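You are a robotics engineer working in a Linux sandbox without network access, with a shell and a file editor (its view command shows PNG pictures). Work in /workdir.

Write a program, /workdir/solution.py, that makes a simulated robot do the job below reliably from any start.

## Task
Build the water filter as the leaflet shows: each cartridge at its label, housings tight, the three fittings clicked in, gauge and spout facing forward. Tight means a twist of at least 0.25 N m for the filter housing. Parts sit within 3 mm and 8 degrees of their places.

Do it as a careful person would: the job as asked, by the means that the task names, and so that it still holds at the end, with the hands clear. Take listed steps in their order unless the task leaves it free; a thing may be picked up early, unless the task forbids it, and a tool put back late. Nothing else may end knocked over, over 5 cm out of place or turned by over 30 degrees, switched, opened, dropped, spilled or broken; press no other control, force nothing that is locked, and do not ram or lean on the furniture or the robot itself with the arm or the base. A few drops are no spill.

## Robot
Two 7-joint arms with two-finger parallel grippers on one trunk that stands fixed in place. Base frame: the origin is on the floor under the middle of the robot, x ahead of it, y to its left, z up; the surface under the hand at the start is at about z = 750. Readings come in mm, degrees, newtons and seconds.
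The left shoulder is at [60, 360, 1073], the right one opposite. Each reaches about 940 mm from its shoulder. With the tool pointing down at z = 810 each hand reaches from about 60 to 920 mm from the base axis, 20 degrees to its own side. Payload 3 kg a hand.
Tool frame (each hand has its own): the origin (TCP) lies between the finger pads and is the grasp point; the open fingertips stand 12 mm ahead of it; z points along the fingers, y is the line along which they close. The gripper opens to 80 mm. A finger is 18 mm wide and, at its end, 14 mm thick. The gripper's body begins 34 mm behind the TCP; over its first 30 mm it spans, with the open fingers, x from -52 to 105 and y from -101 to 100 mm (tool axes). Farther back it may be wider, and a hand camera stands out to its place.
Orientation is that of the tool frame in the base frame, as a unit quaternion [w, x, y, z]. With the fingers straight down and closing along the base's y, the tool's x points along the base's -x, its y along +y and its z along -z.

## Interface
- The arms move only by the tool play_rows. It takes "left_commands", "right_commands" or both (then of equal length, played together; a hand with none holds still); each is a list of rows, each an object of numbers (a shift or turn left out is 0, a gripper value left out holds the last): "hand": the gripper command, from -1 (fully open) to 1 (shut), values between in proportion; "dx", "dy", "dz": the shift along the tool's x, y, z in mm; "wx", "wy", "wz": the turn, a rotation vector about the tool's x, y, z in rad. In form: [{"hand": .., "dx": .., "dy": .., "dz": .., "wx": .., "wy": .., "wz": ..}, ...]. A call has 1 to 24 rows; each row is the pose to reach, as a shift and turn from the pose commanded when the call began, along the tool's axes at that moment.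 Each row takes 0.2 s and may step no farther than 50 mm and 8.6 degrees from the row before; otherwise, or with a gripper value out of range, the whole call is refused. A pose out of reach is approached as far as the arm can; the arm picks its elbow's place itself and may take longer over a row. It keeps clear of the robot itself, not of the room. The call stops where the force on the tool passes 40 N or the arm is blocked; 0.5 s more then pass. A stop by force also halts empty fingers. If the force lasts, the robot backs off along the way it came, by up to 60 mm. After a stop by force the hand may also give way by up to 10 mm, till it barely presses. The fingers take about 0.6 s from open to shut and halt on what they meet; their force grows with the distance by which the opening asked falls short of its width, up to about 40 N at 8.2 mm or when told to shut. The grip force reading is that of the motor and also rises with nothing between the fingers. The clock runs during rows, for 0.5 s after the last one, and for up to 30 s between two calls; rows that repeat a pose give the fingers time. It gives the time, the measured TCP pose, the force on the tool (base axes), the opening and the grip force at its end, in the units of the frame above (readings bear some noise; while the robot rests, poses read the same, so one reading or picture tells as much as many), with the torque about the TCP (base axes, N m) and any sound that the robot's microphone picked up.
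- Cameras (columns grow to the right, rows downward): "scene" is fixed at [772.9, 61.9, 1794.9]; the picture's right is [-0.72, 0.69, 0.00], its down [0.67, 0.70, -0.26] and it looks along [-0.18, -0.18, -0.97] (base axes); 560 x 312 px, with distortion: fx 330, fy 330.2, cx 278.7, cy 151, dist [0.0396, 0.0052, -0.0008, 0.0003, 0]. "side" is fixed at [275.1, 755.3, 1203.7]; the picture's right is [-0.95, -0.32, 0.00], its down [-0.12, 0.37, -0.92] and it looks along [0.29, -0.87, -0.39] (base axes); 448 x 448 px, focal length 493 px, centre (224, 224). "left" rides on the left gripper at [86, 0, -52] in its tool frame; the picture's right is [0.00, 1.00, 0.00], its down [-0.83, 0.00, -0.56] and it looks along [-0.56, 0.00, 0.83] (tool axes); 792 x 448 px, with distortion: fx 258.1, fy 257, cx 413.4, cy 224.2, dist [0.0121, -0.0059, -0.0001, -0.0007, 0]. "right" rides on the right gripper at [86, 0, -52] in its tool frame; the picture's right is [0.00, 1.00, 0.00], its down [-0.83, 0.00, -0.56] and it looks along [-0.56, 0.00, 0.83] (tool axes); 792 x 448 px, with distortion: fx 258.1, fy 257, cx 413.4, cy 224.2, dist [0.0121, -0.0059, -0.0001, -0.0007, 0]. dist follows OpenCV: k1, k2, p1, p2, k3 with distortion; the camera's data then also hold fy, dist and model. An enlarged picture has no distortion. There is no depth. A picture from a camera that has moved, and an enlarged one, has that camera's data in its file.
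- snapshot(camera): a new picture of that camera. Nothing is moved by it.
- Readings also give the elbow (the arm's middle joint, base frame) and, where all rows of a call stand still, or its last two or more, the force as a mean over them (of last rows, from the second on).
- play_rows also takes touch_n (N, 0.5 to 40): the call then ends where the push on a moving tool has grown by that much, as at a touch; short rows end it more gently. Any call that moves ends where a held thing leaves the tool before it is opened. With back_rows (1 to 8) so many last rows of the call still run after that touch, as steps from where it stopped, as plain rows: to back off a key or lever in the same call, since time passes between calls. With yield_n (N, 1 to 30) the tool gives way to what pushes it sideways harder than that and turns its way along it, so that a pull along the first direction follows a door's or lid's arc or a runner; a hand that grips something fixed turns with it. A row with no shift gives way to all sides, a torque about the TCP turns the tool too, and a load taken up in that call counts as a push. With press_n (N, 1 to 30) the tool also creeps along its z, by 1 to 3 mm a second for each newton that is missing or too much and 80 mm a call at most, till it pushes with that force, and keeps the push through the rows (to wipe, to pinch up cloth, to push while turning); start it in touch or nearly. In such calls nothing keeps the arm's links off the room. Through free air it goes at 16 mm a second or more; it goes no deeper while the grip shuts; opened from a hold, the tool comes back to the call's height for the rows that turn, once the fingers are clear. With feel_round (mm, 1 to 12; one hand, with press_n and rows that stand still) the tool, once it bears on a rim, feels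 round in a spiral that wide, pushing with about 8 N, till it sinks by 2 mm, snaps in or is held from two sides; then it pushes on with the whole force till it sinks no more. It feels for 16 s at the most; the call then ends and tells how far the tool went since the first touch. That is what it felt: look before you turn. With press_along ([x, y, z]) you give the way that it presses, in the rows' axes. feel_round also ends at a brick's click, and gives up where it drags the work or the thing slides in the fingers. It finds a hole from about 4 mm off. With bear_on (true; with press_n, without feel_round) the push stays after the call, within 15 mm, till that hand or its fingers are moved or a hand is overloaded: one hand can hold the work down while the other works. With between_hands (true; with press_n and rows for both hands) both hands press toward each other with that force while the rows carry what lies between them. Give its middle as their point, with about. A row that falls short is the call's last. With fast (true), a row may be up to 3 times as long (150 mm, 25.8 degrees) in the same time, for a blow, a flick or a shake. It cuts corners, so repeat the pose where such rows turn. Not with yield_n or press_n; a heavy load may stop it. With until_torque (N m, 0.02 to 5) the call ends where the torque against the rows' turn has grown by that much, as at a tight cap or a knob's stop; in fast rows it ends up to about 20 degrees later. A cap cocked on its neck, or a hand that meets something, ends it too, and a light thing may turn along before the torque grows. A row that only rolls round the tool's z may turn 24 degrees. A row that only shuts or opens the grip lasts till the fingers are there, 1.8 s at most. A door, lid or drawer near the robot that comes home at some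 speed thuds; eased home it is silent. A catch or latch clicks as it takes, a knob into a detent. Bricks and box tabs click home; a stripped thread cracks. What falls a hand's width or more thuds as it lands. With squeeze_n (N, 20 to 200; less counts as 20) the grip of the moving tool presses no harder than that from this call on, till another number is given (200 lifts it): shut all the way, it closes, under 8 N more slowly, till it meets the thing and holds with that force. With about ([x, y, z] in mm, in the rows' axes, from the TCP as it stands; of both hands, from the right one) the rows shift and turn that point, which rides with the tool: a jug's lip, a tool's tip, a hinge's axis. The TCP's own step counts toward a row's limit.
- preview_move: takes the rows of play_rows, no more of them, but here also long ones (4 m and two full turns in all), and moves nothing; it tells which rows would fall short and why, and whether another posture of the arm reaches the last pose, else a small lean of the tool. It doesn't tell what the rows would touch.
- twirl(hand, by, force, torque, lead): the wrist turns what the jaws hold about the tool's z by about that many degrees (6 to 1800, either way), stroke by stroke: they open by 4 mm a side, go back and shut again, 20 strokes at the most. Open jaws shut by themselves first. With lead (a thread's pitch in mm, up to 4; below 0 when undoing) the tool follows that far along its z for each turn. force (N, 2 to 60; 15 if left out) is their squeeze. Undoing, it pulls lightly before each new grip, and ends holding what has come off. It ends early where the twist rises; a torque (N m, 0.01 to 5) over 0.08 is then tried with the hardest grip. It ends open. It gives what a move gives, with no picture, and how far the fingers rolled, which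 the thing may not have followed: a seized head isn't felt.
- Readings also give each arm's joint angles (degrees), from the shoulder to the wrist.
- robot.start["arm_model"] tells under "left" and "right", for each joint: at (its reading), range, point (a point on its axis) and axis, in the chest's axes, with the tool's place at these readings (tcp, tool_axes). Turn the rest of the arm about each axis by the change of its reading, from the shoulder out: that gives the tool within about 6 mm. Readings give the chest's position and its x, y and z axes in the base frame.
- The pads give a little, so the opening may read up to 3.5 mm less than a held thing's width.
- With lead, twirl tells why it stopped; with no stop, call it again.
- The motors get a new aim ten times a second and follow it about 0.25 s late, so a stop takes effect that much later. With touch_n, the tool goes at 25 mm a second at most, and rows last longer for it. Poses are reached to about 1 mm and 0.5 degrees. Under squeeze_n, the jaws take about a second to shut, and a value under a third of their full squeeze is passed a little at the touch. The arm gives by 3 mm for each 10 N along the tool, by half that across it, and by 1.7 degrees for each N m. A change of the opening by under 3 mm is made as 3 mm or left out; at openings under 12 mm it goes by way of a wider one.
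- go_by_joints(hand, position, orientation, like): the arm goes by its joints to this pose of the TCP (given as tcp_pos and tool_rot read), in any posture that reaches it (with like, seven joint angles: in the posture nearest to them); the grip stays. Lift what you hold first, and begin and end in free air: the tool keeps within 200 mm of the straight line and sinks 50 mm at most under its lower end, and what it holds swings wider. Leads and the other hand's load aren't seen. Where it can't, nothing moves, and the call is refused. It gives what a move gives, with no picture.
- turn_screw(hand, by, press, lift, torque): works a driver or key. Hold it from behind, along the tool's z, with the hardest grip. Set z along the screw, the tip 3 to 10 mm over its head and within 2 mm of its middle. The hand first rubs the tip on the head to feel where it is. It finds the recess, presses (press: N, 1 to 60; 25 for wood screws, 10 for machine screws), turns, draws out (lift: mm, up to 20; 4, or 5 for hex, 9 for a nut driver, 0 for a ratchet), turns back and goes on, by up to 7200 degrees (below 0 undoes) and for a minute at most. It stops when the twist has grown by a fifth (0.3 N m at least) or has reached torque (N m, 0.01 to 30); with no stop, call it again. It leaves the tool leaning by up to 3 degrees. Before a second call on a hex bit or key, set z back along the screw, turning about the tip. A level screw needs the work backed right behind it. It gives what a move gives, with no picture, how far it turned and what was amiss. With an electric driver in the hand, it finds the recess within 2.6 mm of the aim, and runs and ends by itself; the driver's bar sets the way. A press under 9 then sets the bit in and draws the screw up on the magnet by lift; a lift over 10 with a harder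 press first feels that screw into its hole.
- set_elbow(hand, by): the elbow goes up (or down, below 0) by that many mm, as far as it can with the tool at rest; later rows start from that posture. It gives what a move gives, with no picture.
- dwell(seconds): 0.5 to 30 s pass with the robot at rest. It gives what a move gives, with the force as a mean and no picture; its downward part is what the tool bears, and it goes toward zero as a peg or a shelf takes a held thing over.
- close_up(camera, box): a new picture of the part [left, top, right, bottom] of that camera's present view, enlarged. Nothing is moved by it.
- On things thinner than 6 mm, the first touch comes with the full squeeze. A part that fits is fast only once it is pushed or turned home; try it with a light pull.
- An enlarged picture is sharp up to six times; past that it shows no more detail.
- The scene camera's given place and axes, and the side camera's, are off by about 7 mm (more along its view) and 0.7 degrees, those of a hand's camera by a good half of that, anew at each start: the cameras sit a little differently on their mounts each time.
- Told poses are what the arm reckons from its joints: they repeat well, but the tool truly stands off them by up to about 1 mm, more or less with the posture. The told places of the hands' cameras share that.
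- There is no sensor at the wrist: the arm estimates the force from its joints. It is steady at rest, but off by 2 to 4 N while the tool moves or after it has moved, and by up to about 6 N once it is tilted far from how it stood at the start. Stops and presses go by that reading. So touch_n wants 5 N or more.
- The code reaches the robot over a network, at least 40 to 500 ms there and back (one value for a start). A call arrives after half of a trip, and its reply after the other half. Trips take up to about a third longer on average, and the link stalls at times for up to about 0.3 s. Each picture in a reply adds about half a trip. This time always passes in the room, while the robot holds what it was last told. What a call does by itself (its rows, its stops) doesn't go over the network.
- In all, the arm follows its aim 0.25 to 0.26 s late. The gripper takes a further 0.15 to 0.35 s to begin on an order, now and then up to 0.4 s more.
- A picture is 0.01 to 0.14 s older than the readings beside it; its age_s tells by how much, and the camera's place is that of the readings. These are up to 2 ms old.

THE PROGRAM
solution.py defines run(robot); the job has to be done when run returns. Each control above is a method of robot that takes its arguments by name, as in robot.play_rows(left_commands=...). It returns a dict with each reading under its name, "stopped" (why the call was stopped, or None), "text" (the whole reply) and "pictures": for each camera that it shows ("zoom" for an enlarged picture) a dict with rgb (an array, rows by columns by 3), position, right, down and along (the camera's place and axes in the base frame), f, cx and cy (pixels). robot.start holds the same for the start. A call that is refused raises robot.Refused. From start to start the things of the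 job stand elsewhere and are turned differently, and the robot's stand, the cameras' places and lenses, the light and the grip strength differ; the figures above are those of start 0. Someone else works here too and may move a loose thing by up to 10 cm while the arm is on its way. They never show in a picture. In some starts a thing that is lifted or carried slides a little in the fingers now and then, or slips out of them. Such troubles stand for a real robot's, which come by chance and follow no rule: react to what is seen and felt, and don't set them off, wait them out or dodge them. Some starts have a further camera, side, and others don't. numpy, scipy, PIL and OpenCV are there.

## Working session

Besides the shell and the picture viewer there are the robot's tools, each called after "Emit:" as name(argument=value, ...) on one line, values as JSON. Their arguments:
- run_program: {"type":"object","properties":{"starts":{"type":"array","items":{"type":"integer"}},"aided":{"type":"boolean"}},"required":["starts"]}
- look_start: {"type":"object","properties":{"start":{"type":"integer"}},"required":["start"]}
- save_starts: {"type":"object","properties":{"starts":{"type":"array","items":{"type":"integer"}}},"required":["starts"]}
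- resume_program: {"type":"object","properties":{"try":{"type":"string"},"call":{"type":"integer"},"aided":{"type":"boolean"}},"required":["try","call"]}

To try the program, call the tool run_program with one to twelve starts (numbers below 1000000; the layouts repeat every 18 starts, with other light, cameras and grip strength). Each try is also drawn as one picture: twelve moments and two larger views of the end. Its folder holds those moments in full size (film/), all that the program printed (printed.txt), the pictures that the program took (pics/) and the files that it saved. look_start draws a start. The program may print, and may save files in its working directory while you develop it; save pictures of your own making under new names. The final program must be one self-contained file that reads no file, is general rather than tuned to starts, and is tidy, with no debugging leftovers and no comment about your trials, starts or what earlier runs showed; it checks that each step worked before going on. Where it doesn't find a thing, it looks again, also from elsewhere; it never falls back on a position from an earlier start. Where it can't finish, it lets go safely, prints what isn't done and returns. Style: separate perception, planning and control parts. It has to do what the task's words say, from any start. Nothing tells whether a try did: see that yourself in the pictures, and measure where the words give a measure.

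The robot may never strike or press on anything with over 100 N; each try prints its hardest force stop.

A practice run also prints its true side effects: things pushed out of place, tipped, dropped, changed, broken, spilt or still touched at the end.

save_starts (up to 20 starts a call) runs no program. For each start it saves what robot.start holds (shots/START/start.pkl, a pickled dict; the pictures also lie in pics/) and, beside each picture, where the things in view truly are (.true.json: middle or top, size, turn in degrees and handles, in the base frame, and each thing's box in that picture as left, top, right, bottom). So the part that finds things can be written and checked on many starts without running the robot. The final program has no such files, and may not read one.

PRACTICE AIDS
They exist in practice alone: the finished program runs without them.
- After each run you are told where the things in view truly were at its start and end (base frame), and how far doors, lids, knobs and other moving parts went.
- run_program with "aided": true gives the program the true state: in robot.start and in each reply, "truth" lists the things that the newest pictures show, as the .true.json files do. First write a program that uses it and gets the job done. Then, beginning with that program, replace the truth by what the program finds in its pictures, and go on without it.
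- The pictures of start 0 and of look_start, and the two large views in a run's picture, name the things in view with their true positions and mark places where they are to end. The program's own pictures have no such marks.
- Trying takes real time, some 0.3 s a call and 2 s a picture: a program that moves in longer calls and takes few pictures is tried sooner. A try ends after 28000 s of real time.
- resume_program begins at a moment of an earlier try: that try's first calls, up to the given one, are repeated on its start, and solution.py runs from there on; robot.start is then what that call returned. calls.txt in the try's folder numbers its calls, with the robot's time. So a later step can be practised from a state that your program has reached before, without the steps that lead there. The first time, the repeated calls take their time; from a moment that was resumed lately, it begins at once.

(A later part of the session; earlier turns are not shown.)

```bash
cd /workdir; cat src/60_job.py
```

```text
# ======================================================================================
# The job
# ======================================================================================

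PARKING = {side: shift(430, 380 * sign, 1080) @ DOWN for side, sign in SIDES.items()}
LOOKOUTS = {"left": [(-90, 0), (-90, 260), (50, 230)], "right": [(-90, -260), (50, -240)]}
LOOKOUT_HEIGHT = 255
THREAD_PITCH, THREAD_TURN = 2.5, 1080
TIGHT = 0.35  # N m, with a margin for the error of the reading
MOST_ROUNDS, MOST_SETBACKS = 120, 8  # setbacks count for as long as no further part gets done

Load = namedtuple("Load", "move hold")  # hold is the carried part's pose in the tool frame


class Job:
    """The leaflet's steps, each made of looking, planning, moving and checking."""

    def __init__(self, robot):
        self.arms = {side: Arm(robot, side) for side in SIDES}
        self.planner = Planner({side: arm.shoulder for side, arm in self.arms.items()})
        self.world, self.load, self.surveys = None, None, 0

    # ---- getting about

    def travel(self, arm, target):
        if target is not PARKING[arm.side]:
            self.make_way(arm)
        points = hand_outline(5 * math.ceil(arm.width / 5))[0]
        loaded = self.load is not None and self.load.move.side == arm.side
        if loaded:
            points = np.vstack([points, carry(self.load.hold, self.load.move.part.kind.outline)])
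        relief = Relief(self.world.bench.solids(self.world.parts()))
        arm.fly(*route(arm.shoulder, arm.pose, arm.roll, target, points, relief, loaded))

    def park(self, arm):
        if gap(arm.pose, PARKING[arm.side])[0] > 30:
            self.travel(arm, PARKING[arm.side])
            if np.abs(arm.joints - arm.easy_joints)[[2, 4]].max() > 35:
                arm.unwind(PARKING[arm.side])

    def make_way(self, arm):
        for other in self.arms.values():
            if other is not arm:
                self.park(other)

    def in_reach(self, arm, tools):
        """Whether the robot's own preview finds that the arm can go through these tool poses."""
        self.make_way(arm)
        above = at_height(tools[0], max(tools[0][2, 3], 900))
        way = glide(arm.shoulder, arm.pose, arm.roll, above, 44)[::-5][::-1]
        short = arm.shortfall([*way, *tools])
        if short is not None:
            self.planner.shunned.append((arm.side, tools[np.clip(short - len(way), 0, len(tools) - 1)]))
        return short is None

    @contextlib.contextmanager
    def trying(self, arm, tool):
        """Have the planner shun a tool pose if what is done at it gets blocked."""
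        try:
            yield
        except Blocked:
            self.planner.shunned.append((arm.side, tool))
            raise

    # ---- looking

    def find_bench(self):
        for yaw in (None, 0, 30, -30):
            for arm in self.arms.values() if yaw is not None else ():
                arm.fly(glide(arm.shoulder, arm.pose, arm.roll, PARKING[arm.side] @ turn(Z, yaw), 44)[1:])
            views = [arm.snapshot() for arm in self.arms.values()]
            board = find_board(views)
            base = find_base(views, board.pose)
            if board.score > BOARD.likely and base.score > BASE.likely:
                return Bench(board.pose, base.pose)
        raise Setback("the base is not to be seen")

    def calibrate(self, arm):
        """Learn how the hand's camera sits, from pictures of the base."""
        def picture(x, y, z, yaw, lean):
            tool = bench.base @ shift(x, y * sign, z) @ turn(Z, yaw * sign) @ turn(Y, -lean) @ DOWN
            self.travel(arm, within_reach(arm.shoulder, tool))
            return arm.zoom(carry(bench.base, lattice((-65, 35), (-150, 150), (0, 30))))

        bench, sign = self.world.bench, SIDES[arm.side]
        for z in (170, 195):
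            arm.mount_error = SAME
            rolled = [picture(-86, 60, z, yaw * sign - 12, 0) for yaw in (-80, 0, 80)]
            tilted = [[picture(-130, 120, z, -35, 22)], [picture(-40, -20, z + 20, 10, -15)]]
            mount_error, base = calibrate([rolled, *tilted], bench.base)
            if base.score > 0.5:
                arm.mount_error, bench.base = mount_error, level(base.pose)
                return
            bench.base = find_base([arm.snapshot()], bench.board).pose
        raise Setback(f"the {arm.side} camera does not show the base clearly")

    def overview(self, arm):
        """Pictures of the arm's side of the board, from other places at each survey."""
        views, yaw = [], (0, 25, -25)[self.surveys % 3]
        for x, y in LOOKOUTS[arm.side]:
            tool = self.world.bench.board @ shift(x, y - 2 * yaw, LOOKOUT_HEIGHT) @ turn(Z, yaw) @ DOWN
            self.travel(arm, within_reach(arm.shoulder, tool))
            views.append(arm.snapshot())
        return views

    def survey(self):
        """Look over the whole bench; the first time, also calibrate the cameras and read the labels."""
        first, views = self.surveys == 0, []
        if first:
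            self.world = World(self.find_bench(), leaflet_steps(CARTRIDGES))
        for arm in self.arms.values():
            if first:
                self.calibrate(arm)
            views += self.overview(arm)
        if first:
            self.world.steps = leaflet_steps(read_labels(views, self.world.bench.base))
        self.world.take_stock(views)
        self.surveys += 1

    def sight_base(self, arm, spot, blockers=()):
        """Refit the base to a picture of the part of it around a spot (base frame)."""
        bench = self.world.bench
        region = np.clip(spot + lattice((-70, 50), (-110, 110), (0, 60)), (-70, -155, 0), (35, 155, 60))
        base = locate(assembly(self.world.goals), bench.base, spot, arm.zoom(carry(bench.base, region)), blockers, 0.5)
        if base.score < BASE.likely:
            raise Setback("the base is not where it was")
        bench.base = base.pose

    # ---- moving one part

    def choose_move(self, goals):
        """The next move toward the first of these goals that allows one."""
        world = self.world
        for goal in goals:
            in_the_way = world.in_the_way(goal)
            parts = [part for part in world.loose if part.kind is goal.kind and set(in_the_way) <= {part}]
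            for _ in range(4 if parts else 0):
                move = min((self.planner.next_move(part, goal, world.bench, world.parts(but=part)) for part in parts),
                           key=lambda option: option.cost)
                if np.isinf(move.cost):
                    break
                if all(self.in_reach(self.arms[move.side], [tool]) for tool in (move.pick, move.drop)):
                    return move
        raise Setback(f"no {goals[0].kind.name} is seen where a hand can take it")

    def aim(self, arm, move):
        """Look at the part from above; the tool pose that takes it, or None if the move needs a new plan."""
        part, world = move.part, self.world
        above, views = shift(45 * Z) @ run_up(move.pick), []
        for tool in (beside(arm.shoulder, above), above):
            self.travel(arm, tool)
            arm.open_to(move.grasp.opening)
            views.append(arm.zoom(part.outline, 14))
        seen = look_closely(part, views, world.bench, world.blockers(but=part))
        if seen.score < part.kind.shape.likely:
            world.doubted.append(part)
            raise Setback(f"the {part.kind.name} is not where it was")
        believed, part.pose = part.pose, seen.pose
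        if apart(part.kind, believed, seen.pose) > 6:
            return None
        if part.kind.round:
            slide = shift(part.middle - carry(believed, part.kind.middle))
            return around(part.middle, tilt(believed[:3, 2], seen.pose[:3, 2])) @ slide @ move.pick
        return seen.pose @ inverse(believed) @ move.pick

    def pick_up(self, arm, move, tool):
        part, grasp = move.part, move.grasp
        probe = 2.5 * (grasp.width == RING_WALL)  # a ring is pinched just over the top that it lies on
        arm.settle(at_height(run_up(tool), arm.height))
        if arm.feel(run_up(tool), shift(-probe * Z) @ tool, slack=3 + probe) > 3 + probe:
            raise Blocked(f"the fingers met something beside the {part.kind.name}")
        arm.settle(at_height(tool, arm.height + 0.7 if probe else max(arm.height, tool[2, 3])))
        arm.grip()
        if abs(arm.width - grasp.width) > 2.5:
            raise Blocked(f"the fingers did not close on the {part.kind.name}")
        hold = inverse(arm.pose) @ tool @ inverse(grasp.pose)
        hold[1, 3] = inverse(grasp.pose)[1, 3]  # the fingers centre what they close on
        if not any(arm.lift(16, 4) for _ in range(2)):
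            raise Blocked(f"the {part.kind.name} does not come free")
        self.world.loose.remove(part)
        self.load = Load(move._replace(pick=tool), hold)

    def holds(self, arm):
        return self.load is not None and arm.shut and abs(arm.width - self.load.move.grasp.width) < 3.5

    def sight_target(self, arm, target, goal):
        """Look at the held part and at where it goes; the part's pose there, as now seen."""
        (move, hold), bench = self.load, self.world.bench
        kind, tool = move.part.kind, target @ inverse(hold)
        self.travel(arm, within_reach(arm.shoulder, shift(20 * Z - 25 * unit(tool[:3, 0] * (1, 1, 0))) @ tool))
        if not self.holds(arm):
            raise Setback(f"the {kind.name} is no longer in the fingers")
        held = look_at_held(kind, hold, move.pick, arm.zoom(carry(arm.pose @ hold, kind.outline), 10))
        self.load = Load(move, held.pose)
        blockers = Part(kind, arm.pose @ held.pose).solids
        if goal:
            before = bench.base
            self.sight_base(arm, goal.spot, blockers)
            return bench.base @ inverse(before) @ target
        if in_holder(kind, target):
            holder = shift(place(target) - place(kind.rests[0]))
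            seen = locate(HOLDER, holder, 0 * Z, arm.zoom(place(holder)[None], 40), blockers, 0.1)
            return seen.pose @ inverse(holder) @ target if seen.score > HOLDER.likely else target
        return target

    def face_forward(self, arm, target):
        """Turn a spout that stands in its port the right way, as it is fast once it has clicked."""
        kind = self.load.move.part.kind
        for _ in range(3 if kind is SPOUT else 0):
            standing = at_height(target, (arm.pose @ self.load.hold)[2, 3])
            seen = look_at_facing(kind, standing, arm.zoom(carry(standing, kind.outline), 15), self.world.blockers())
            askew = wrapped(heading(seen.pose[:3, 0]) - heading(target[:3, 0]))
            if seen.score < kind.shape.likely or abs(askew) < 2.5:
                return
            arm.line(around(place(target), turn(Z, -askew)) @ arm.commanded, 3)

    def set_down(self, arm, target, goal=None):
        """Lower the held part onto or into its target; a fitting is pushed into its port till it clicks."""
        kind, clicks = self.load.move.part.kind, arm.clicks
        guided, latching = goal or in_holder(kind, target), goal and kind.stem
        play = goal.play if goal else 6 if guided else 14
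        for attempt in range(3):
            target = self.sight_target(arm, target, goal)
            tool = target @ inverse(self.load.hold)
            arm.settle(at_height(tool, arm.height))
            arm.feel(shift(-6 * Z) @ tool, slack=6 + play / 2)
            if guided and kind is not RINGS and arm.height > tool[2, 3] + (0 if attempt else play):
                arm.feel_round()
                arm.feel(at_height(arm.pose, tool[2, 3] - 6), slack=6 + play / 2)
            landed = arm.height < tool[2, 3] + play
            if landed and latching and arm.clicks == clicks:
                self.face_forward(arm, target)
                arm.push_down()
            if landed and (not latching or arm.clicks > clicks or not arm.lift(8, 1.5)):
                return
        raise Blocked(f"the {kind.name} does not go into its place")

    def let_go(self, arm, goal=None):
        """Open the hand and back away from the part, which is now on its seat or loose."""
        (move, hold), self.load = self.load, None
        kind = move.part.kind
        if goal:
            goal.state, goal.turned = DONE if kind.stem else PLACED, 0
        else:
            self.world.loose.append(Part(kind, self.world.bench.levelled(kind, arm.pose @ hold)))
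        if move.grasp.width == RING_WALL:
            arm.release_ring(-np.sign(hold[1, 3]))
        else:
            arm.open_to(move.grasp.opening)
        arm.line(run_up(arm.pose), 12)

    def carry_out(self, move):
        arm = self.arms[move.side]
        with self.trying(arm, move.pick):
            tool = self.aim(arm, move)
            if tool is None:
                return
            self.pick_up(arm, move, tool)
        with self.trying(arm, move.drop):
            self.set_down(arm, move.drop @ inverse(move.grasp.pose), move.goal)
            self.let_go(arm, move.goal)
            if move.goal and move.goal.state == PLACED and move.part.kind is not HOUSINGS:
                self.finish(arm, move.goal)

    # ---- making parts fast

    def finish(self, arm, goal):
        """Press a ring down, and see that the part is at home; the hand is over the seat."""
        world = self.world
        if goal.kind is RINGS:
            self.press_ring(arm, goal)
        self.travel(arm, shift(30 * Z) @ arm.pose)
        self.sight_base(arm, goal.spot, goal.part(world.bench.base).solids)
        home = goal.pose(world.bench.base, goal.home)
        seen = look_at_seated(goal.kind, home, arm.zoom(carry(home, goal.kind.outline), 12), world.blockers(but=goal))
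        if seen.score < goal.kind.shape.likely or apart(goal.kind, seen.pose, home) > 3.5:
            goal.state = OPEN
            world.loose.append(Part(goal.kind, *seen))
            raise Blocked(f"the {goal.kind.name} is not seated")
        goal.state = DONE

    def revisit(self, goal):
        """Bring a hand over a part that is on its seat, and finish it."""
        costs, tools = self.planner.seatings(goal, self.world.bench, self.world.parts(but=goal))
        if np.isinf(costs.min()):
            raise Setback(f"no hand gets to the {goal.kind.name} on its seat")
        best = np.unravel_index(costs.argmin(), costs.shape)
        arm = self.arms[list(SIDES)[best[0]]]
        with self.trying(arm, tools[best]):
            self.travel(arm, run_up(tools[best]))
            self.sight_base(arm, goal.spot, goal.part(self.world.bench.base).solids)
            self.finish(arm, goal)

    def press_ring(self, arm, goal):
        """Push a ring down its boss with both fingertips."""
        slant = angle_between(arm.pose[:3, 2], -Z)
        tips = place(goal.pose(self.world.bench.base, goal.home + 2.2 + fingertip_depth(slant)))
        tool = shift(tips - place(arm.pose)) @ arm.pose
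        arm.settle(at_height(tool, arm.height))
        arm.open_to(49)
        arm.feel(shift(-3 * Z) @ tool, slack=4.5)

    def choose_stroke(self, goal):
        world = self.world
        home = goal.pose(world.bench.base, goal.home)
        relief = Relief(world.bench.solids([part for part in world.parts()
                                            if norm((part.middle - place(home))[:2]) > 20]))
        for _ in range(4):
            stroke = self.planner.screw_stroke(home, relief)
            if np.isinf(stroke.cost):
                break
            angles = spaced(0, stroke.sweep, 25)
            if self.in_reach(self.arms[stroke.side], [home @ turn(Z, -angle) @ stroke.start for angle in angles]):
                return stroke
        raise Setback("no hand can turn the housing")

    def screw(self, arm, goal, stroke):
        """Grip the housing, turn it by one stroke and let go; tell whether it is tight."""
        axis, start = stroke.grasp.pose[2, :3], arm.pose
        quick = 7.5 if stroke.grasp.slant else 20
        arm.grip()
        if abs(arm.width - stroke.grasp.width) > 2.5:
            goal.state = OPEN if arm.width < 50 else PLACED
            raise Blocked("the housing is not between the fingers")
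        brisk = float(np.clip(THREAD_TURN - 180 - goal.turned, 0, stroke.sweep))
        resists = (arm.spin(axis, brisk, THREAD_PITCH, quick, until_torque=0.6)
                   or arm.spin(axis, stroke.sweep - brisk, THREAD_PITCH, 4, until_torque=0.45))
        if resists:
            arm.wring(axis, TIGHT + 0.25)
        swept = wrapped(heading(start[:3, 1]) - heading(arm.pose[:3, 1]), 150)
        goal.turned += max(swept, 20)
        loaded = arm.torque[2]
        arm.open_to(stroke.grasp.opening - 4)
        if resists and loaded - arm.torque[2] > TIGHT:
            return True
        arm.spin(axis, -swept, THREAD_PITCH, quick)
        return False

    def tighten(self, goal):
        """Screw a housing down its whole thread till it is tight."""
        stroke, bench = self.choose_stroke(goal), self.world.bench
        arm = self.arms[stroke.side]
        start = goal.pose(bench.base, goal.home + 2) @ stroke.start
        with self.trying(arm, start):
            self.travel(arm, shift(50 * Z) @ around(carry(bench.base, goal.spot), turn(Z, -stroke.sweep / 2)) @ start)
            arm.open_to(stroke.grasp.opening - 4)
            self.sight_base(arm, goal.spot, goal.part(bench.base).solids)
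            start = goal.pose(bench.base, goal.home + 2) @ stroke.start
            self.travel(arm, start)
            arm.settle(at_height(start, arm.height))
            if arm.feel(start) > 3:
                raise Blocked("the fingers met the housing's top")
            while goal.turned < 1.6 * THREAD_TURN:
                arm.settle(start)
                if self.screw(arm, goal, stroke):
                    arm.line(shift(40 * Z) @ arm.pose, 12)
                    goal.state = DONE
                    return
        goal.state = OPEN
        raise Setback("the housing does not get tight")

    # ---- the whole

    def put_back(self, arm):
        move = self.load.move
        try:
            self.set_down(arm, move.pick @ inverse(move.grasp.pose))
        except Setback:
            if not self.holds(arm):
                raise
            self.travel(arm, move.pick)
            arm.settle(at_height(move.pick, arm.height))
            arm.feel(shift(-3 * Z) @ move.pick, slack=6)
        self.let_go(arm)

    def make_safe(self):
        """Put down whatever a hand holds and take both hands clear."""
        if self.load and self.holds(self.arms[self.load.move.side]):
            self.put_back(self.arms[self.load.move.side])
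        self.load = None
        for arm in self.arms.values():
            if arm.shut:
                arm.open_to(arm.width + 12)
            if arm.height < 940:
                arm.line(at_height(arm.pose, 945), 20)
        for arm in self.arms.values() if self.world else ():
            try:
                self.park(arm)
            except Blocked:
                arm.unwind(PARKING[arm.side])

    def advance(self):
        """Do the next thing that the leaflet asks for."""
        goals = self.world.due()
        placed = next((goal for goal in goals if goal.state == PLACED), None)
        if placed is None:
            self.carry_out(self.choose_move(goals))
        elif placed.kind is HOUSINGS:
            self.tighten(placed)
        else:
            self.revisit(placed)

    def build(self):
        """Work through the leaflet; after a setback, make safe and look over the bench again."""
        setbacks, unsure = Counter(), True
        for _ in range(MOST_ROUNDS):
            try:
                if unsure:
                    self.make_safe()
                    self.survey()
                    unsure = False
                if not self.world.due():
                    return
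                self.advance()
            except Setback as setback:
                print(f"Setback: {setback}.")
                setbacks[len(self.missing())] += 1
                if max(setbacks.values()) > MOST_SETBACKS:
                    return
                unsure = True

    def missing(self):
        goals = self.world.goals if self.world else itertools.chain(*leaflet_steps(CARTRIDGES))
        return [goal.kind.name for goal in goals if goal.state != DONE]


def run(robot):
    job = Job(robot)
    job.build()
    for _ in range(2):
        with contextlib.suppress(Setback):
            job.make_safe()
    print(f"Not done: {', '.join(job.missing())}." if job.missing() else "The water filter is built.")
```

```bash
cd /workdir; cat src/22_kinds.py; cat dev/sp.py; cat dev/sp2.py; cat dev/pv.py
```

```text
# What stands about: in the board's frame, and in the base's.
LEAFLET = shift(183, -240, -5) @ turn(Y, -54.1)  # its x runs up the sheet
FURNITURE = [
    Block((-170, -350, -1), (170, 350, 0)),
    Block((0, -212, 0), (330, 212, 1), LEAFLET),
    Block((328, 40, 380), (450, 290, 400)),  # the water dispenser
    Block((70, -580, 0), (110, -375, 14)),  # a toothbrush
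    Rod(np.array([90, -623, 0]), np.array([90, -623, 260]), 75),  # a spray bottle
    *[Block(rail + (-34, -12.5, 0), rail + (34, 12.5, 7.5)) for rail in RAILS],
    *[Rod(spot, spot + 13 * Z, 10) for spot in HOLDERS.values()]]
BASE_SOLIDS = [
    Block((-73.5, -160, -1), (43.5, 160, 0)),
    *[Rod(seat, seat + height * Z, radius) for seat in SEATS for height, radius in ((14, 23.5), (30, 7))],
    *[Rod(port, port + 13.5 * Z, 10) for port in PORTS.values()]]

# A grasp is the tool's pose in a part's frame; slant is the angle between fingers and part.
# A grasp with a risk is used only where it has to be.
Grasp = namedtuple("Grasp", "pose width opening slant risk")
RING_WALL = 4.5


def grasps(points, slants, width, opening, spins=(0,), rolls=(0,), risk=0):
    """Grasps at points of a part, spun about the part's axis and rolled about the tool's."""
    return [Grasp(turn(Z, spin) @ shift(point) @ turn(Y, -slant) @ DOWN @ turn(Z, roll + side),
                  width, opening, abs(slant), risk)
            for point, slant, spin, roll, side in itertools.product(points, slants, spins, rolls, (0, 180))]


def fingertip_depth(slant):
    """How far slanted fingers reach below the TCP."""
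    return 12 * math.cos(math.radians(slant)) + 9 * math.sin(math.radians(slant))


def pinches(rests, marks, width, opening, risk=0):
    """Grasps on a thin part that lies flat, at marks (x, z, turn from crosswise) on it and leaning either way."""
    return [Grasp(inverse(rest) @ at_height(shift(carry(rest, (x, 0, z))), fingertip_depth(abs(lean)) + 1.5)
                  @ turn(Z, yaw) @ shift(lean / 16, 0, 0) @ turn(Y, lean) @ DOWN @ turn(Z, side),
                  width, opening, 90, risk + abs(lean) / 20)
            for rest, (x, z, yaw), lean, side in itertools.product(rests, marks, (0, 25, -25, 48, -48), (0, 180))]


@dataclass(eq=False)
class Kind:
    """A sort of part.  Its z runs from the end that goes in first to the other end."""
    name: str
    shape: Shape
    key: np.ndarray  # its telltale colour,
    spot: np.ndarray  # and a point that has this colour
    middle: np.ndarray
    size: float
    rests: list  # poses in which it lies still on a surface at z = 0
    grasps: list
    count: int = 1
    round: bool = True  # whether a turn about its z makes no difference
    stem: bool = False  # whether it is a fitting, which stands only in a holder
    reversible: bool = False  # whether its ends are alike

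    def symmetries(self):
        ends = [SAME, around(self.middle, turn(X, 180))][:1 + self.reversible]
        return np.array([end @ turn(Z, spin) for end in ends for spin in (range(0, 360, 10) if self.round else [0])])

    def outline(self):
        return np.vstack([solid.skin(6) for solid in self.shape.solids or [Rod(-2 * Z, 2 * Z, 28.5)]])


def lying(height, roll=0, dip=0):
    return shift(0, 0, height) @ turn(Y, 90 + dip) @ turn(Z, roll)


def cartridge(name, key):
    return Kind(name, cartridge_shape(key), key, 45 * Z, 38.15 * Z, 76, [SAME, lying(20)],
                grasps([61 * Z], (0, 15, 30, 45, 55), 39, 58) + grasps([48 * Z], (70, 90), 39, 56)
                + grasps([(-7, 0, 66)], (45, 60), 39, 47, risk=2)
                + grasps([(-7, 0, z) for z in (42, 66)], (90,), 39, 47, risk=2)
                + grasps([(-9, 0, 38.15)], (90,), 75.5, 80, rolls=(90,), risk=4), reversible=True)


RINGS = Kind("ring", RING, RED, 0 * Z, 0 * Z, 56, [shift(0, 0, 10), shift(0, 0, 2)], [
    grasp for slant in (0, 10, 20) for y in (26.3, -26.3)
    for grasp in grasps([(0, y, fingertip_depth(slant) - 1.3)], [slant], RING_WALL, 16)]
    + grasps([8.5 * Z], (0, 18), 55.5, 64, risk=5), count=3)
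SEDIMENT, CARBON, MINERAL = cartridge("sediment", BEIGE), cartridge("carbon", DARK), cartridge("mineral", GREEN)
CAPS = Kind("cap", CAP, BLUE, 8 * Z, 6 * Z, 46, [SAME], [
    grasp for slant in (0, 12, 24)
    for grasp in grasps([(fingertip_depth(slant) + 1.5) * Z], [slant], 45, 60)], count=3)
HOUSINGS = Kind("housing", housing_shape(), PALE_BLUE, 47 * Z, 47.5 * Z, 95, [SAME, lying(28, dip=0.6)],
                grasps([79 * Z], (0, 15, 30), 54, 68) + grasps([(-2, 0, 82)], (40, 50), 54, 68)
                + grasps([(-2, 0, z) for z in (28, 47, 66)], (70, 90), 54, 66)
                + grasps([(-8.5, 0, z) for z in (23, 47, 76)], (90,), 54, 62, risk=2), count=3)
IN_HOLDER = shift(0, 0, 1)
GAUGE_LYING, CONNECTOR_LYING = [lying(8.6, 0, 0.6), lying(8.6, 180, 0.6)], [lying(9, dip=2)]
SPOUT_LYING = [lying(7.5, 90, 1), lying(7.5, -90, 1)]
GAUGE = Kind("gauge", gauge_shape(), BRASS, 14 * Z, 31 * Z, 62, [IN_HOLDER, *GAUGE_LYING],
             grasps([50 * Z], (0, 15, 28), 16, 30, (90, -90)) + grasps([(-7.5, 0, 45)], (45,), 37.5, 50, (0, 180))
             + pinches(GAUGE_LYING, [(0, 43.5, yaw) for yaw in range(-45, 46, 15)], 37.5, 48)
             + grasps([(-6, 0, 14)], (90,), 16, 26, (0, 180)) + pinches(GAUGE_LYING, [(0, 31.2, 90)], 62, 71, 3),
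             round=False, stem=True)
CONNECTOR = Kind("connector", connector_shape(), ORANGE, 23 * Z, 23 * Z, 46, [IN_HOLDER, *CONNECTOR_LYING],
                 grasps([31 * Z], (0, 15, 30), 15.5, 28) + grasps([(-7.5, 0, 30)], (45,), 15.5, 28)
                 + pinches(CONNECTOR_LYING, [(0, 10, 0), (0, 21, 0), (0, 32, 0)], 15.8, 25)
                 + pinches(CONNECTOR_LYING, [(0, 23, 90)], 45, 54, 1), stem=True)
SPOUT = Kind("spout", spout_shape(), LIGHT, np.array([-28, 0, 114]), np.array([-27, 0, 59]), 118,
             [IN_HOLDER, *SPOUT_LYING],
             grasps([(-4, 0, 99)], (0, 15, -15, 30), 9.5, 26) + grasps([(-8.5, 0, 34)], (45,), 14.5, 28, (90, -90))
             + pinches(SPOUT_LYING, [(0, 26, 0), (0, 35, 0)], 14.5, 26)
             + pinches(SPOUT_LYING, [(0, 58, 0), (0, 78, 0), (-32, 114, 90), (-57.4, 88, 0)], 9.8, 20, 2),
             round=False, stem=True)
CARTRIDGES = [SEDIMENT, CARBON, MINERAL]
KINDS = [RINGS, CAPS, CONNECTOR, MINERAL, HOUSINGS, GAUGE, CARBON, SEDIMENT, SPOUT]


def in_holder(kind, pose):
    return kind.stem and pose[2, 2] > 0.5


@dataclass(eq=False)
class Part:
    kind: Kind
    pose: np.ndarray
    score: float = 1.0

    @property
    def middle(self):
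        return carry(self.pose, self.kind.middle)

    @property
    def upright(self):
        return self.pose[2, 2] > 0.85

    @property
    def solids(self):
        return [solid.at(self.pose) for solid in self.kind.shape.solids]

    @property
    def outline(self):
        return carry(self.pose, self.kind.outline)


OPEN, PLACED, DONE = "open", "placed", "done"  # a placed part has yet to be made fast and checked


@dataclass(eq=False)
class Goal:
    """A part's place on the base: heights are those of the part's lower end."""
    kind: Kind
    spot: np.ndarray
    entry: float  # where it meets what it goes onto,
    landing: float  # where it is let go,
    home: float  # and where it ends
    state: str = OPEN
    turned: float = 0  # how far a housing has been screwed

    @property
    def play(self):
        """A part that stops less than this above its landing is past the entry."""
        return min(0.6 * (self.entry - self.landing), 20)

    def pose(self, base, height):
        return base @ shift(self.spot + height * Z)

    def part(self, base):
        return Part(self.kind, self.pose(base, self.home if self.state == DONE else self.landing))


def leaflet_steps(labels):
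    """The leaflet's steps in their order; within a step the order is free."""
    return [
        [Goal(RINGS, seat, 32, 15.5, 2) for seat in SEATS],
        [Goal(kind, seat, 30, 14, 14) for kind, seat in zip(labels[::-1], SEATS[::-1])],
        [Goal(CAPS, seat, 90, 81, 81) for seat in SEATS[::-1]],
        [Goal(HOUSINGS, seat, 93, 12, 4.5) for seat in SEATS],
        [Goal(kind, PORTS[kind.name], 14, 2, 1) for kind in (GAUGE, CONNECTOR)],
        [Goal(SPOUT, PORTS["spout"], 14, 2, 1)]]


from pv import *
import pv
def cases():
    out=[]
    m=pickle.load(open('/tmp/sp.pkl','rb'))
    for f in fits('030_start66',['find_parts']):
        if f.args[0] is SPOUT and len(f.args)>6 and f.args[6]: out.append((f'030:{f.n}',f.args,m))
    T=None
    for f in fits('028_start66',['find_parts']):
        if f.args[0] is SPOUT and len(f.args)>6 and f.args[6]:
            out.append((f'028:{f.n}',f.args,f.args[2].resting(SPOUT,SPOUT.rests[1 if f.result[0].pose[2,1]>0 else 2],np.array([595.3,-149,0]),140.3)))
    return out
if __name__=='__main__':
    C=cases();ims=[]
    for name,a,pose in C:
        for v in nearest(a[1],place(pose))[:3]:
            u=v.project(carry(pose,SPOUT.middle)[None])[0][0]
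            im=draw(v,[],3);M=np.array([[1,0,180-3*u[0]],[0,1,180-3*u[1]]]);ims.append(cv2.warpAffine(im,M,(360,360)))
    v=C[2][1][1]
    for v in nearest(v,np.array([852,-213,778]))[:3]:
        u=v.project(np.array([[852,-213,778.]]))[0][0];im=draw(v,[(SPOUT.shape,list(fits('030_start66',['find_parts'],[760]))[0].result[0].pose)],3);M=np.array([[1,0,180-3*u[0]],[0,1,180-3*u[1]]]);ims.append(cv2.warpAffine(im,M,(360,360)))
    show(ims,6,.8)
from sp import *
def shape(key,r,chrome,stem=True,dz=0):
    bends = np.array([(0, 45), (0, 60), (0, 75), (-.9, 87), (-4.2, 97.8), (-10.6, 106), (-20.1, 111.4),
                      (-32, 113.2), (-45, 112.3), (-54.8, 106), (-58, 95), (-58.2, 82)])
    path = np.insert(CubicSpline(range(12), bends)(np.linspace(0, 11, 34)), 1, 0, axis=1)
    s = Shape(chrome=chrome).tube(path, r, key).wall(17, 43.5, 7.55-(5-r), key).rim(43.5, 7.55, key, 1)
    s.rim(80.3, 5, key, -1, shift(-58.2, 0, 0))
    if stem: s.wall(0,12,r,key).rim(0.3,4.6,key,-1).rim(12,8.5,key,-1)
    s.solids += [Rod(a, b, 5) for a, b in itertools.pairwise(path[::3])]
    return s
V={'old':SPOUT.shape,'any5':shape(ANY,5,True),'any4.4':shape(ANY,4.4,True),'L5':shape(LIGHT,5,False),'L4.4':shape(LIGHT,4.4,False),'2L4.4':shape(2*LIGHT,4.4,False),'2L4.4c':shape(2*LIGHT,4.4,True),'2L4c':shape(2*LIGHT,4,True)}
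if __name__=='__main__':
  print(*V)
  def row(name,pose,views,blockers,gap=1.5,fix=leeway(2,2)):
    out=[]
    for s in V.values():
        m=refine(s,pose,views,fix,SPOUT.middle,(3,2,1.5,1,.7),blockers);out.append(f"{support(s,m.pose,views,gap,blockers=blockers)[0]:.2f}/{norm(carry(m.pose,SPOUT.middle)-carry(pose,SPOUT.middle)):.1f}")
    print(name,*out)
  for name,a,pose in cases(): row('lying '+name,pose,nearest(a[1],place(pose)),a[2].blockers(a[3]))
  f=next(fits('030_start66',['look_closely'],[735]));row('close',pickle.load(open('/tmp/sp.pkl','rb')),f.args[1],f.args[3],.8)
  for f in fits('030_start66',['find_parts'],[728,748,760]):
    for p in f.result:
        if norm(p.middle-(595,-180,762))>50: row('false',p.pose,nearest(f.args[1],p.middle),f.args[2].blockers(f.args[3]))
  for s in (67,68,69,70,71,82,83,84,85,87,89):
    f=next(f for f in fits(f'028_start{s}',['find_parts'],[34]) if f.args[0] is SPOUT);row(f'stand {s}',f.result[0].pose,nearest(f.args[1],f.result[0].middle),f.args[2].blockers(f.args[3]))
    _T=pv._T.clear()
import sys,glob,pickle,time,types,os
import numpy as np,cv2
sys.path.insert(0,'/workdir/dev')
from mont import mont
np.set_printoptions(precision=2,suppress=True,linewidth=200)
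exec(''.join(open(f).read() for f in sorted(glob.glob('/workdir/src/*.py'))))
STARTS=[18,20,21,22,23,25,28,33]
def load(s):
    D=pickle.load(open(f'/workdir/data/{s}.pkl','rb'))
    for v in D['views']:
        T=shift(v['p']);T[:3,:3]=v['R'];v['tool']=T
    b=np.mean([t['centre'] for t in D['truth'] if 'ring' in t['name']],0)+[95,0,0]; b[2]=755
    D['board']=b
    return D
def draw(view,items,k=1):
    im=np.clip((np.exp(view.tones[0])-.12)*95,0,255).astype(np.uint8)
    if k!=1: im=cv2.resize(im,None,fx=k,fy=k,interpolation=cv2.INTER_CUBIC)
    for shape,pose in items:
        if pose is None: continue
        e=shape.edges(pose,view.eye,view.blockers)
        for u in (view.project(e.points)[0]+.5)*k-.5:
            if np.all(abs(u)<5000): cv2.circle(im,(int(u[0]*16),int(u[1]*16)),20,(255,255,0),-1,cv2.LINE_AA,4)
    return im
def show(ims,cols=3,scale=.64): mont(ims,'/workdir/pics/a.png',cols,scale,True)
def truth_of(D,kind):
    return [t for t in D['truth'] if {'cap':'end cap'}.get(kind.name,kind.name) in t['name']]
def cmp(D,part,off=0):
    t=min(truth_of(D,part.kind),key=lambda t:norm(part.middle-t['centre']))
    return t,part.middle-off-t['centre']
KN={k.name:k for k in KINDS}
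_T={}
def tape(run):
    if run not in _T: _T[run]=pickle.load(open(glob.glob(f'/workdir/runs/{run}*/tape.pkl')[0],'rb'))
    return _T[run]
def full(v,T):
    if isinstance(v,list): return [full(x,T) for x in v]
    if not isinstance(v,tuple): return v
    if v[0]=='view':
        p=list(T['tape'][v[1]][2]['pictures'].values())[0]
        w=View(dict(p,rgb=cv2.imdecode(p['rgb'],1)),v[2],SAME,[Rod(*b) for b in v[4]]);w.camera=v[3];w.eye=place(v[3]);return w
    if v[0]=='kind': return KN[v[1]]
    if v[0]=='part': return Part(KN[v[1]],*v[2:])
    if v[0]=='rod': return Rod(*v[1:])
    if v[0]=='match': return Match(*v[1:])
    if v[0]=='bench': return Bench(*v[1:])
    if v[0]=='shape':
        s=Shape(v[1],v[2]);s.fixed,s.round,s.solids=v[3].astype(float),v[4].astype(float),[Rod(*b) for b in v[5]];return s
def fits(run,name=None,ns=None):
    T=tape(run)
    for f in T['fits']:
        if (name is None or f['name'] in name) and (ns is None or f['n'] in ns):
            yield types.SimpleNamespace(name=f['name'],n=f['n'],args=full(f['args'],T),result=full(f['result'],T),truth=f['truth'],run=run)
def true_mid(f,kind,near):
    c=[t for t in f.truth if {'cap':'end cap'}.get(kind.name,kind.name) in t['name']]
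    return np.array(min(c,key=lambda t:norm(near-t['centre']))['centre']) if c else np.full(3,np.nan)
def picture(f,before=False):
    a=f.args
    if f.name=='look_closely': return draw(a[1][0],[(a[0].kind.shape,a[0].pose if before else f.result.pose)])
    if f.name=='look_at_held': return draw(a[-1],[(a[0].shape,a[-1].tool@(a[1] if before else f.result.pose))])
    if f.name in('look_at_seated','look_at_facing'): return draw(a[2],[(a[0].shape,a[1] if before else f.result.pose)])
    if f.name=='locate': return draw(a[3],[(a[0],a[1] if before else f.result.pose)])
import io as _io
class _U(pickle.Unpickler):
    def persistent_load(s, i): return KN[i]
def _unplain(v, memo):
    if isinstance(v, tuple) and v and isinstance(v[0], str) and v[0] == '@':
        if v[2] not in memo: memo[v[2]] = globals()[v[1]](**{a: _unplain(b, memo) for a, b in v[3].items()})
        return memo[v[2]]
    if isinstance(v, (list, tuple)): return type(v)(_unplain(x, memo) for x in v)
    if isinstance(v, dict): return {a: _unplain(b, memo) for a, b in v.items()}
    return v
def state(run,n):
    T=tape(run);n=max(k for k in T['states'] if k<=n)
    st=_U(_io.BytesIO(T['states'][n])).load();j=_unplain(st['job'],{})
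    pl=Planner({s:np.add(T['start']['chest position'],T['start']['arm_model'][s]['point'][0]) for s in SIDES});pl.shunned=st['shunned']
    return j['world'],pl
```

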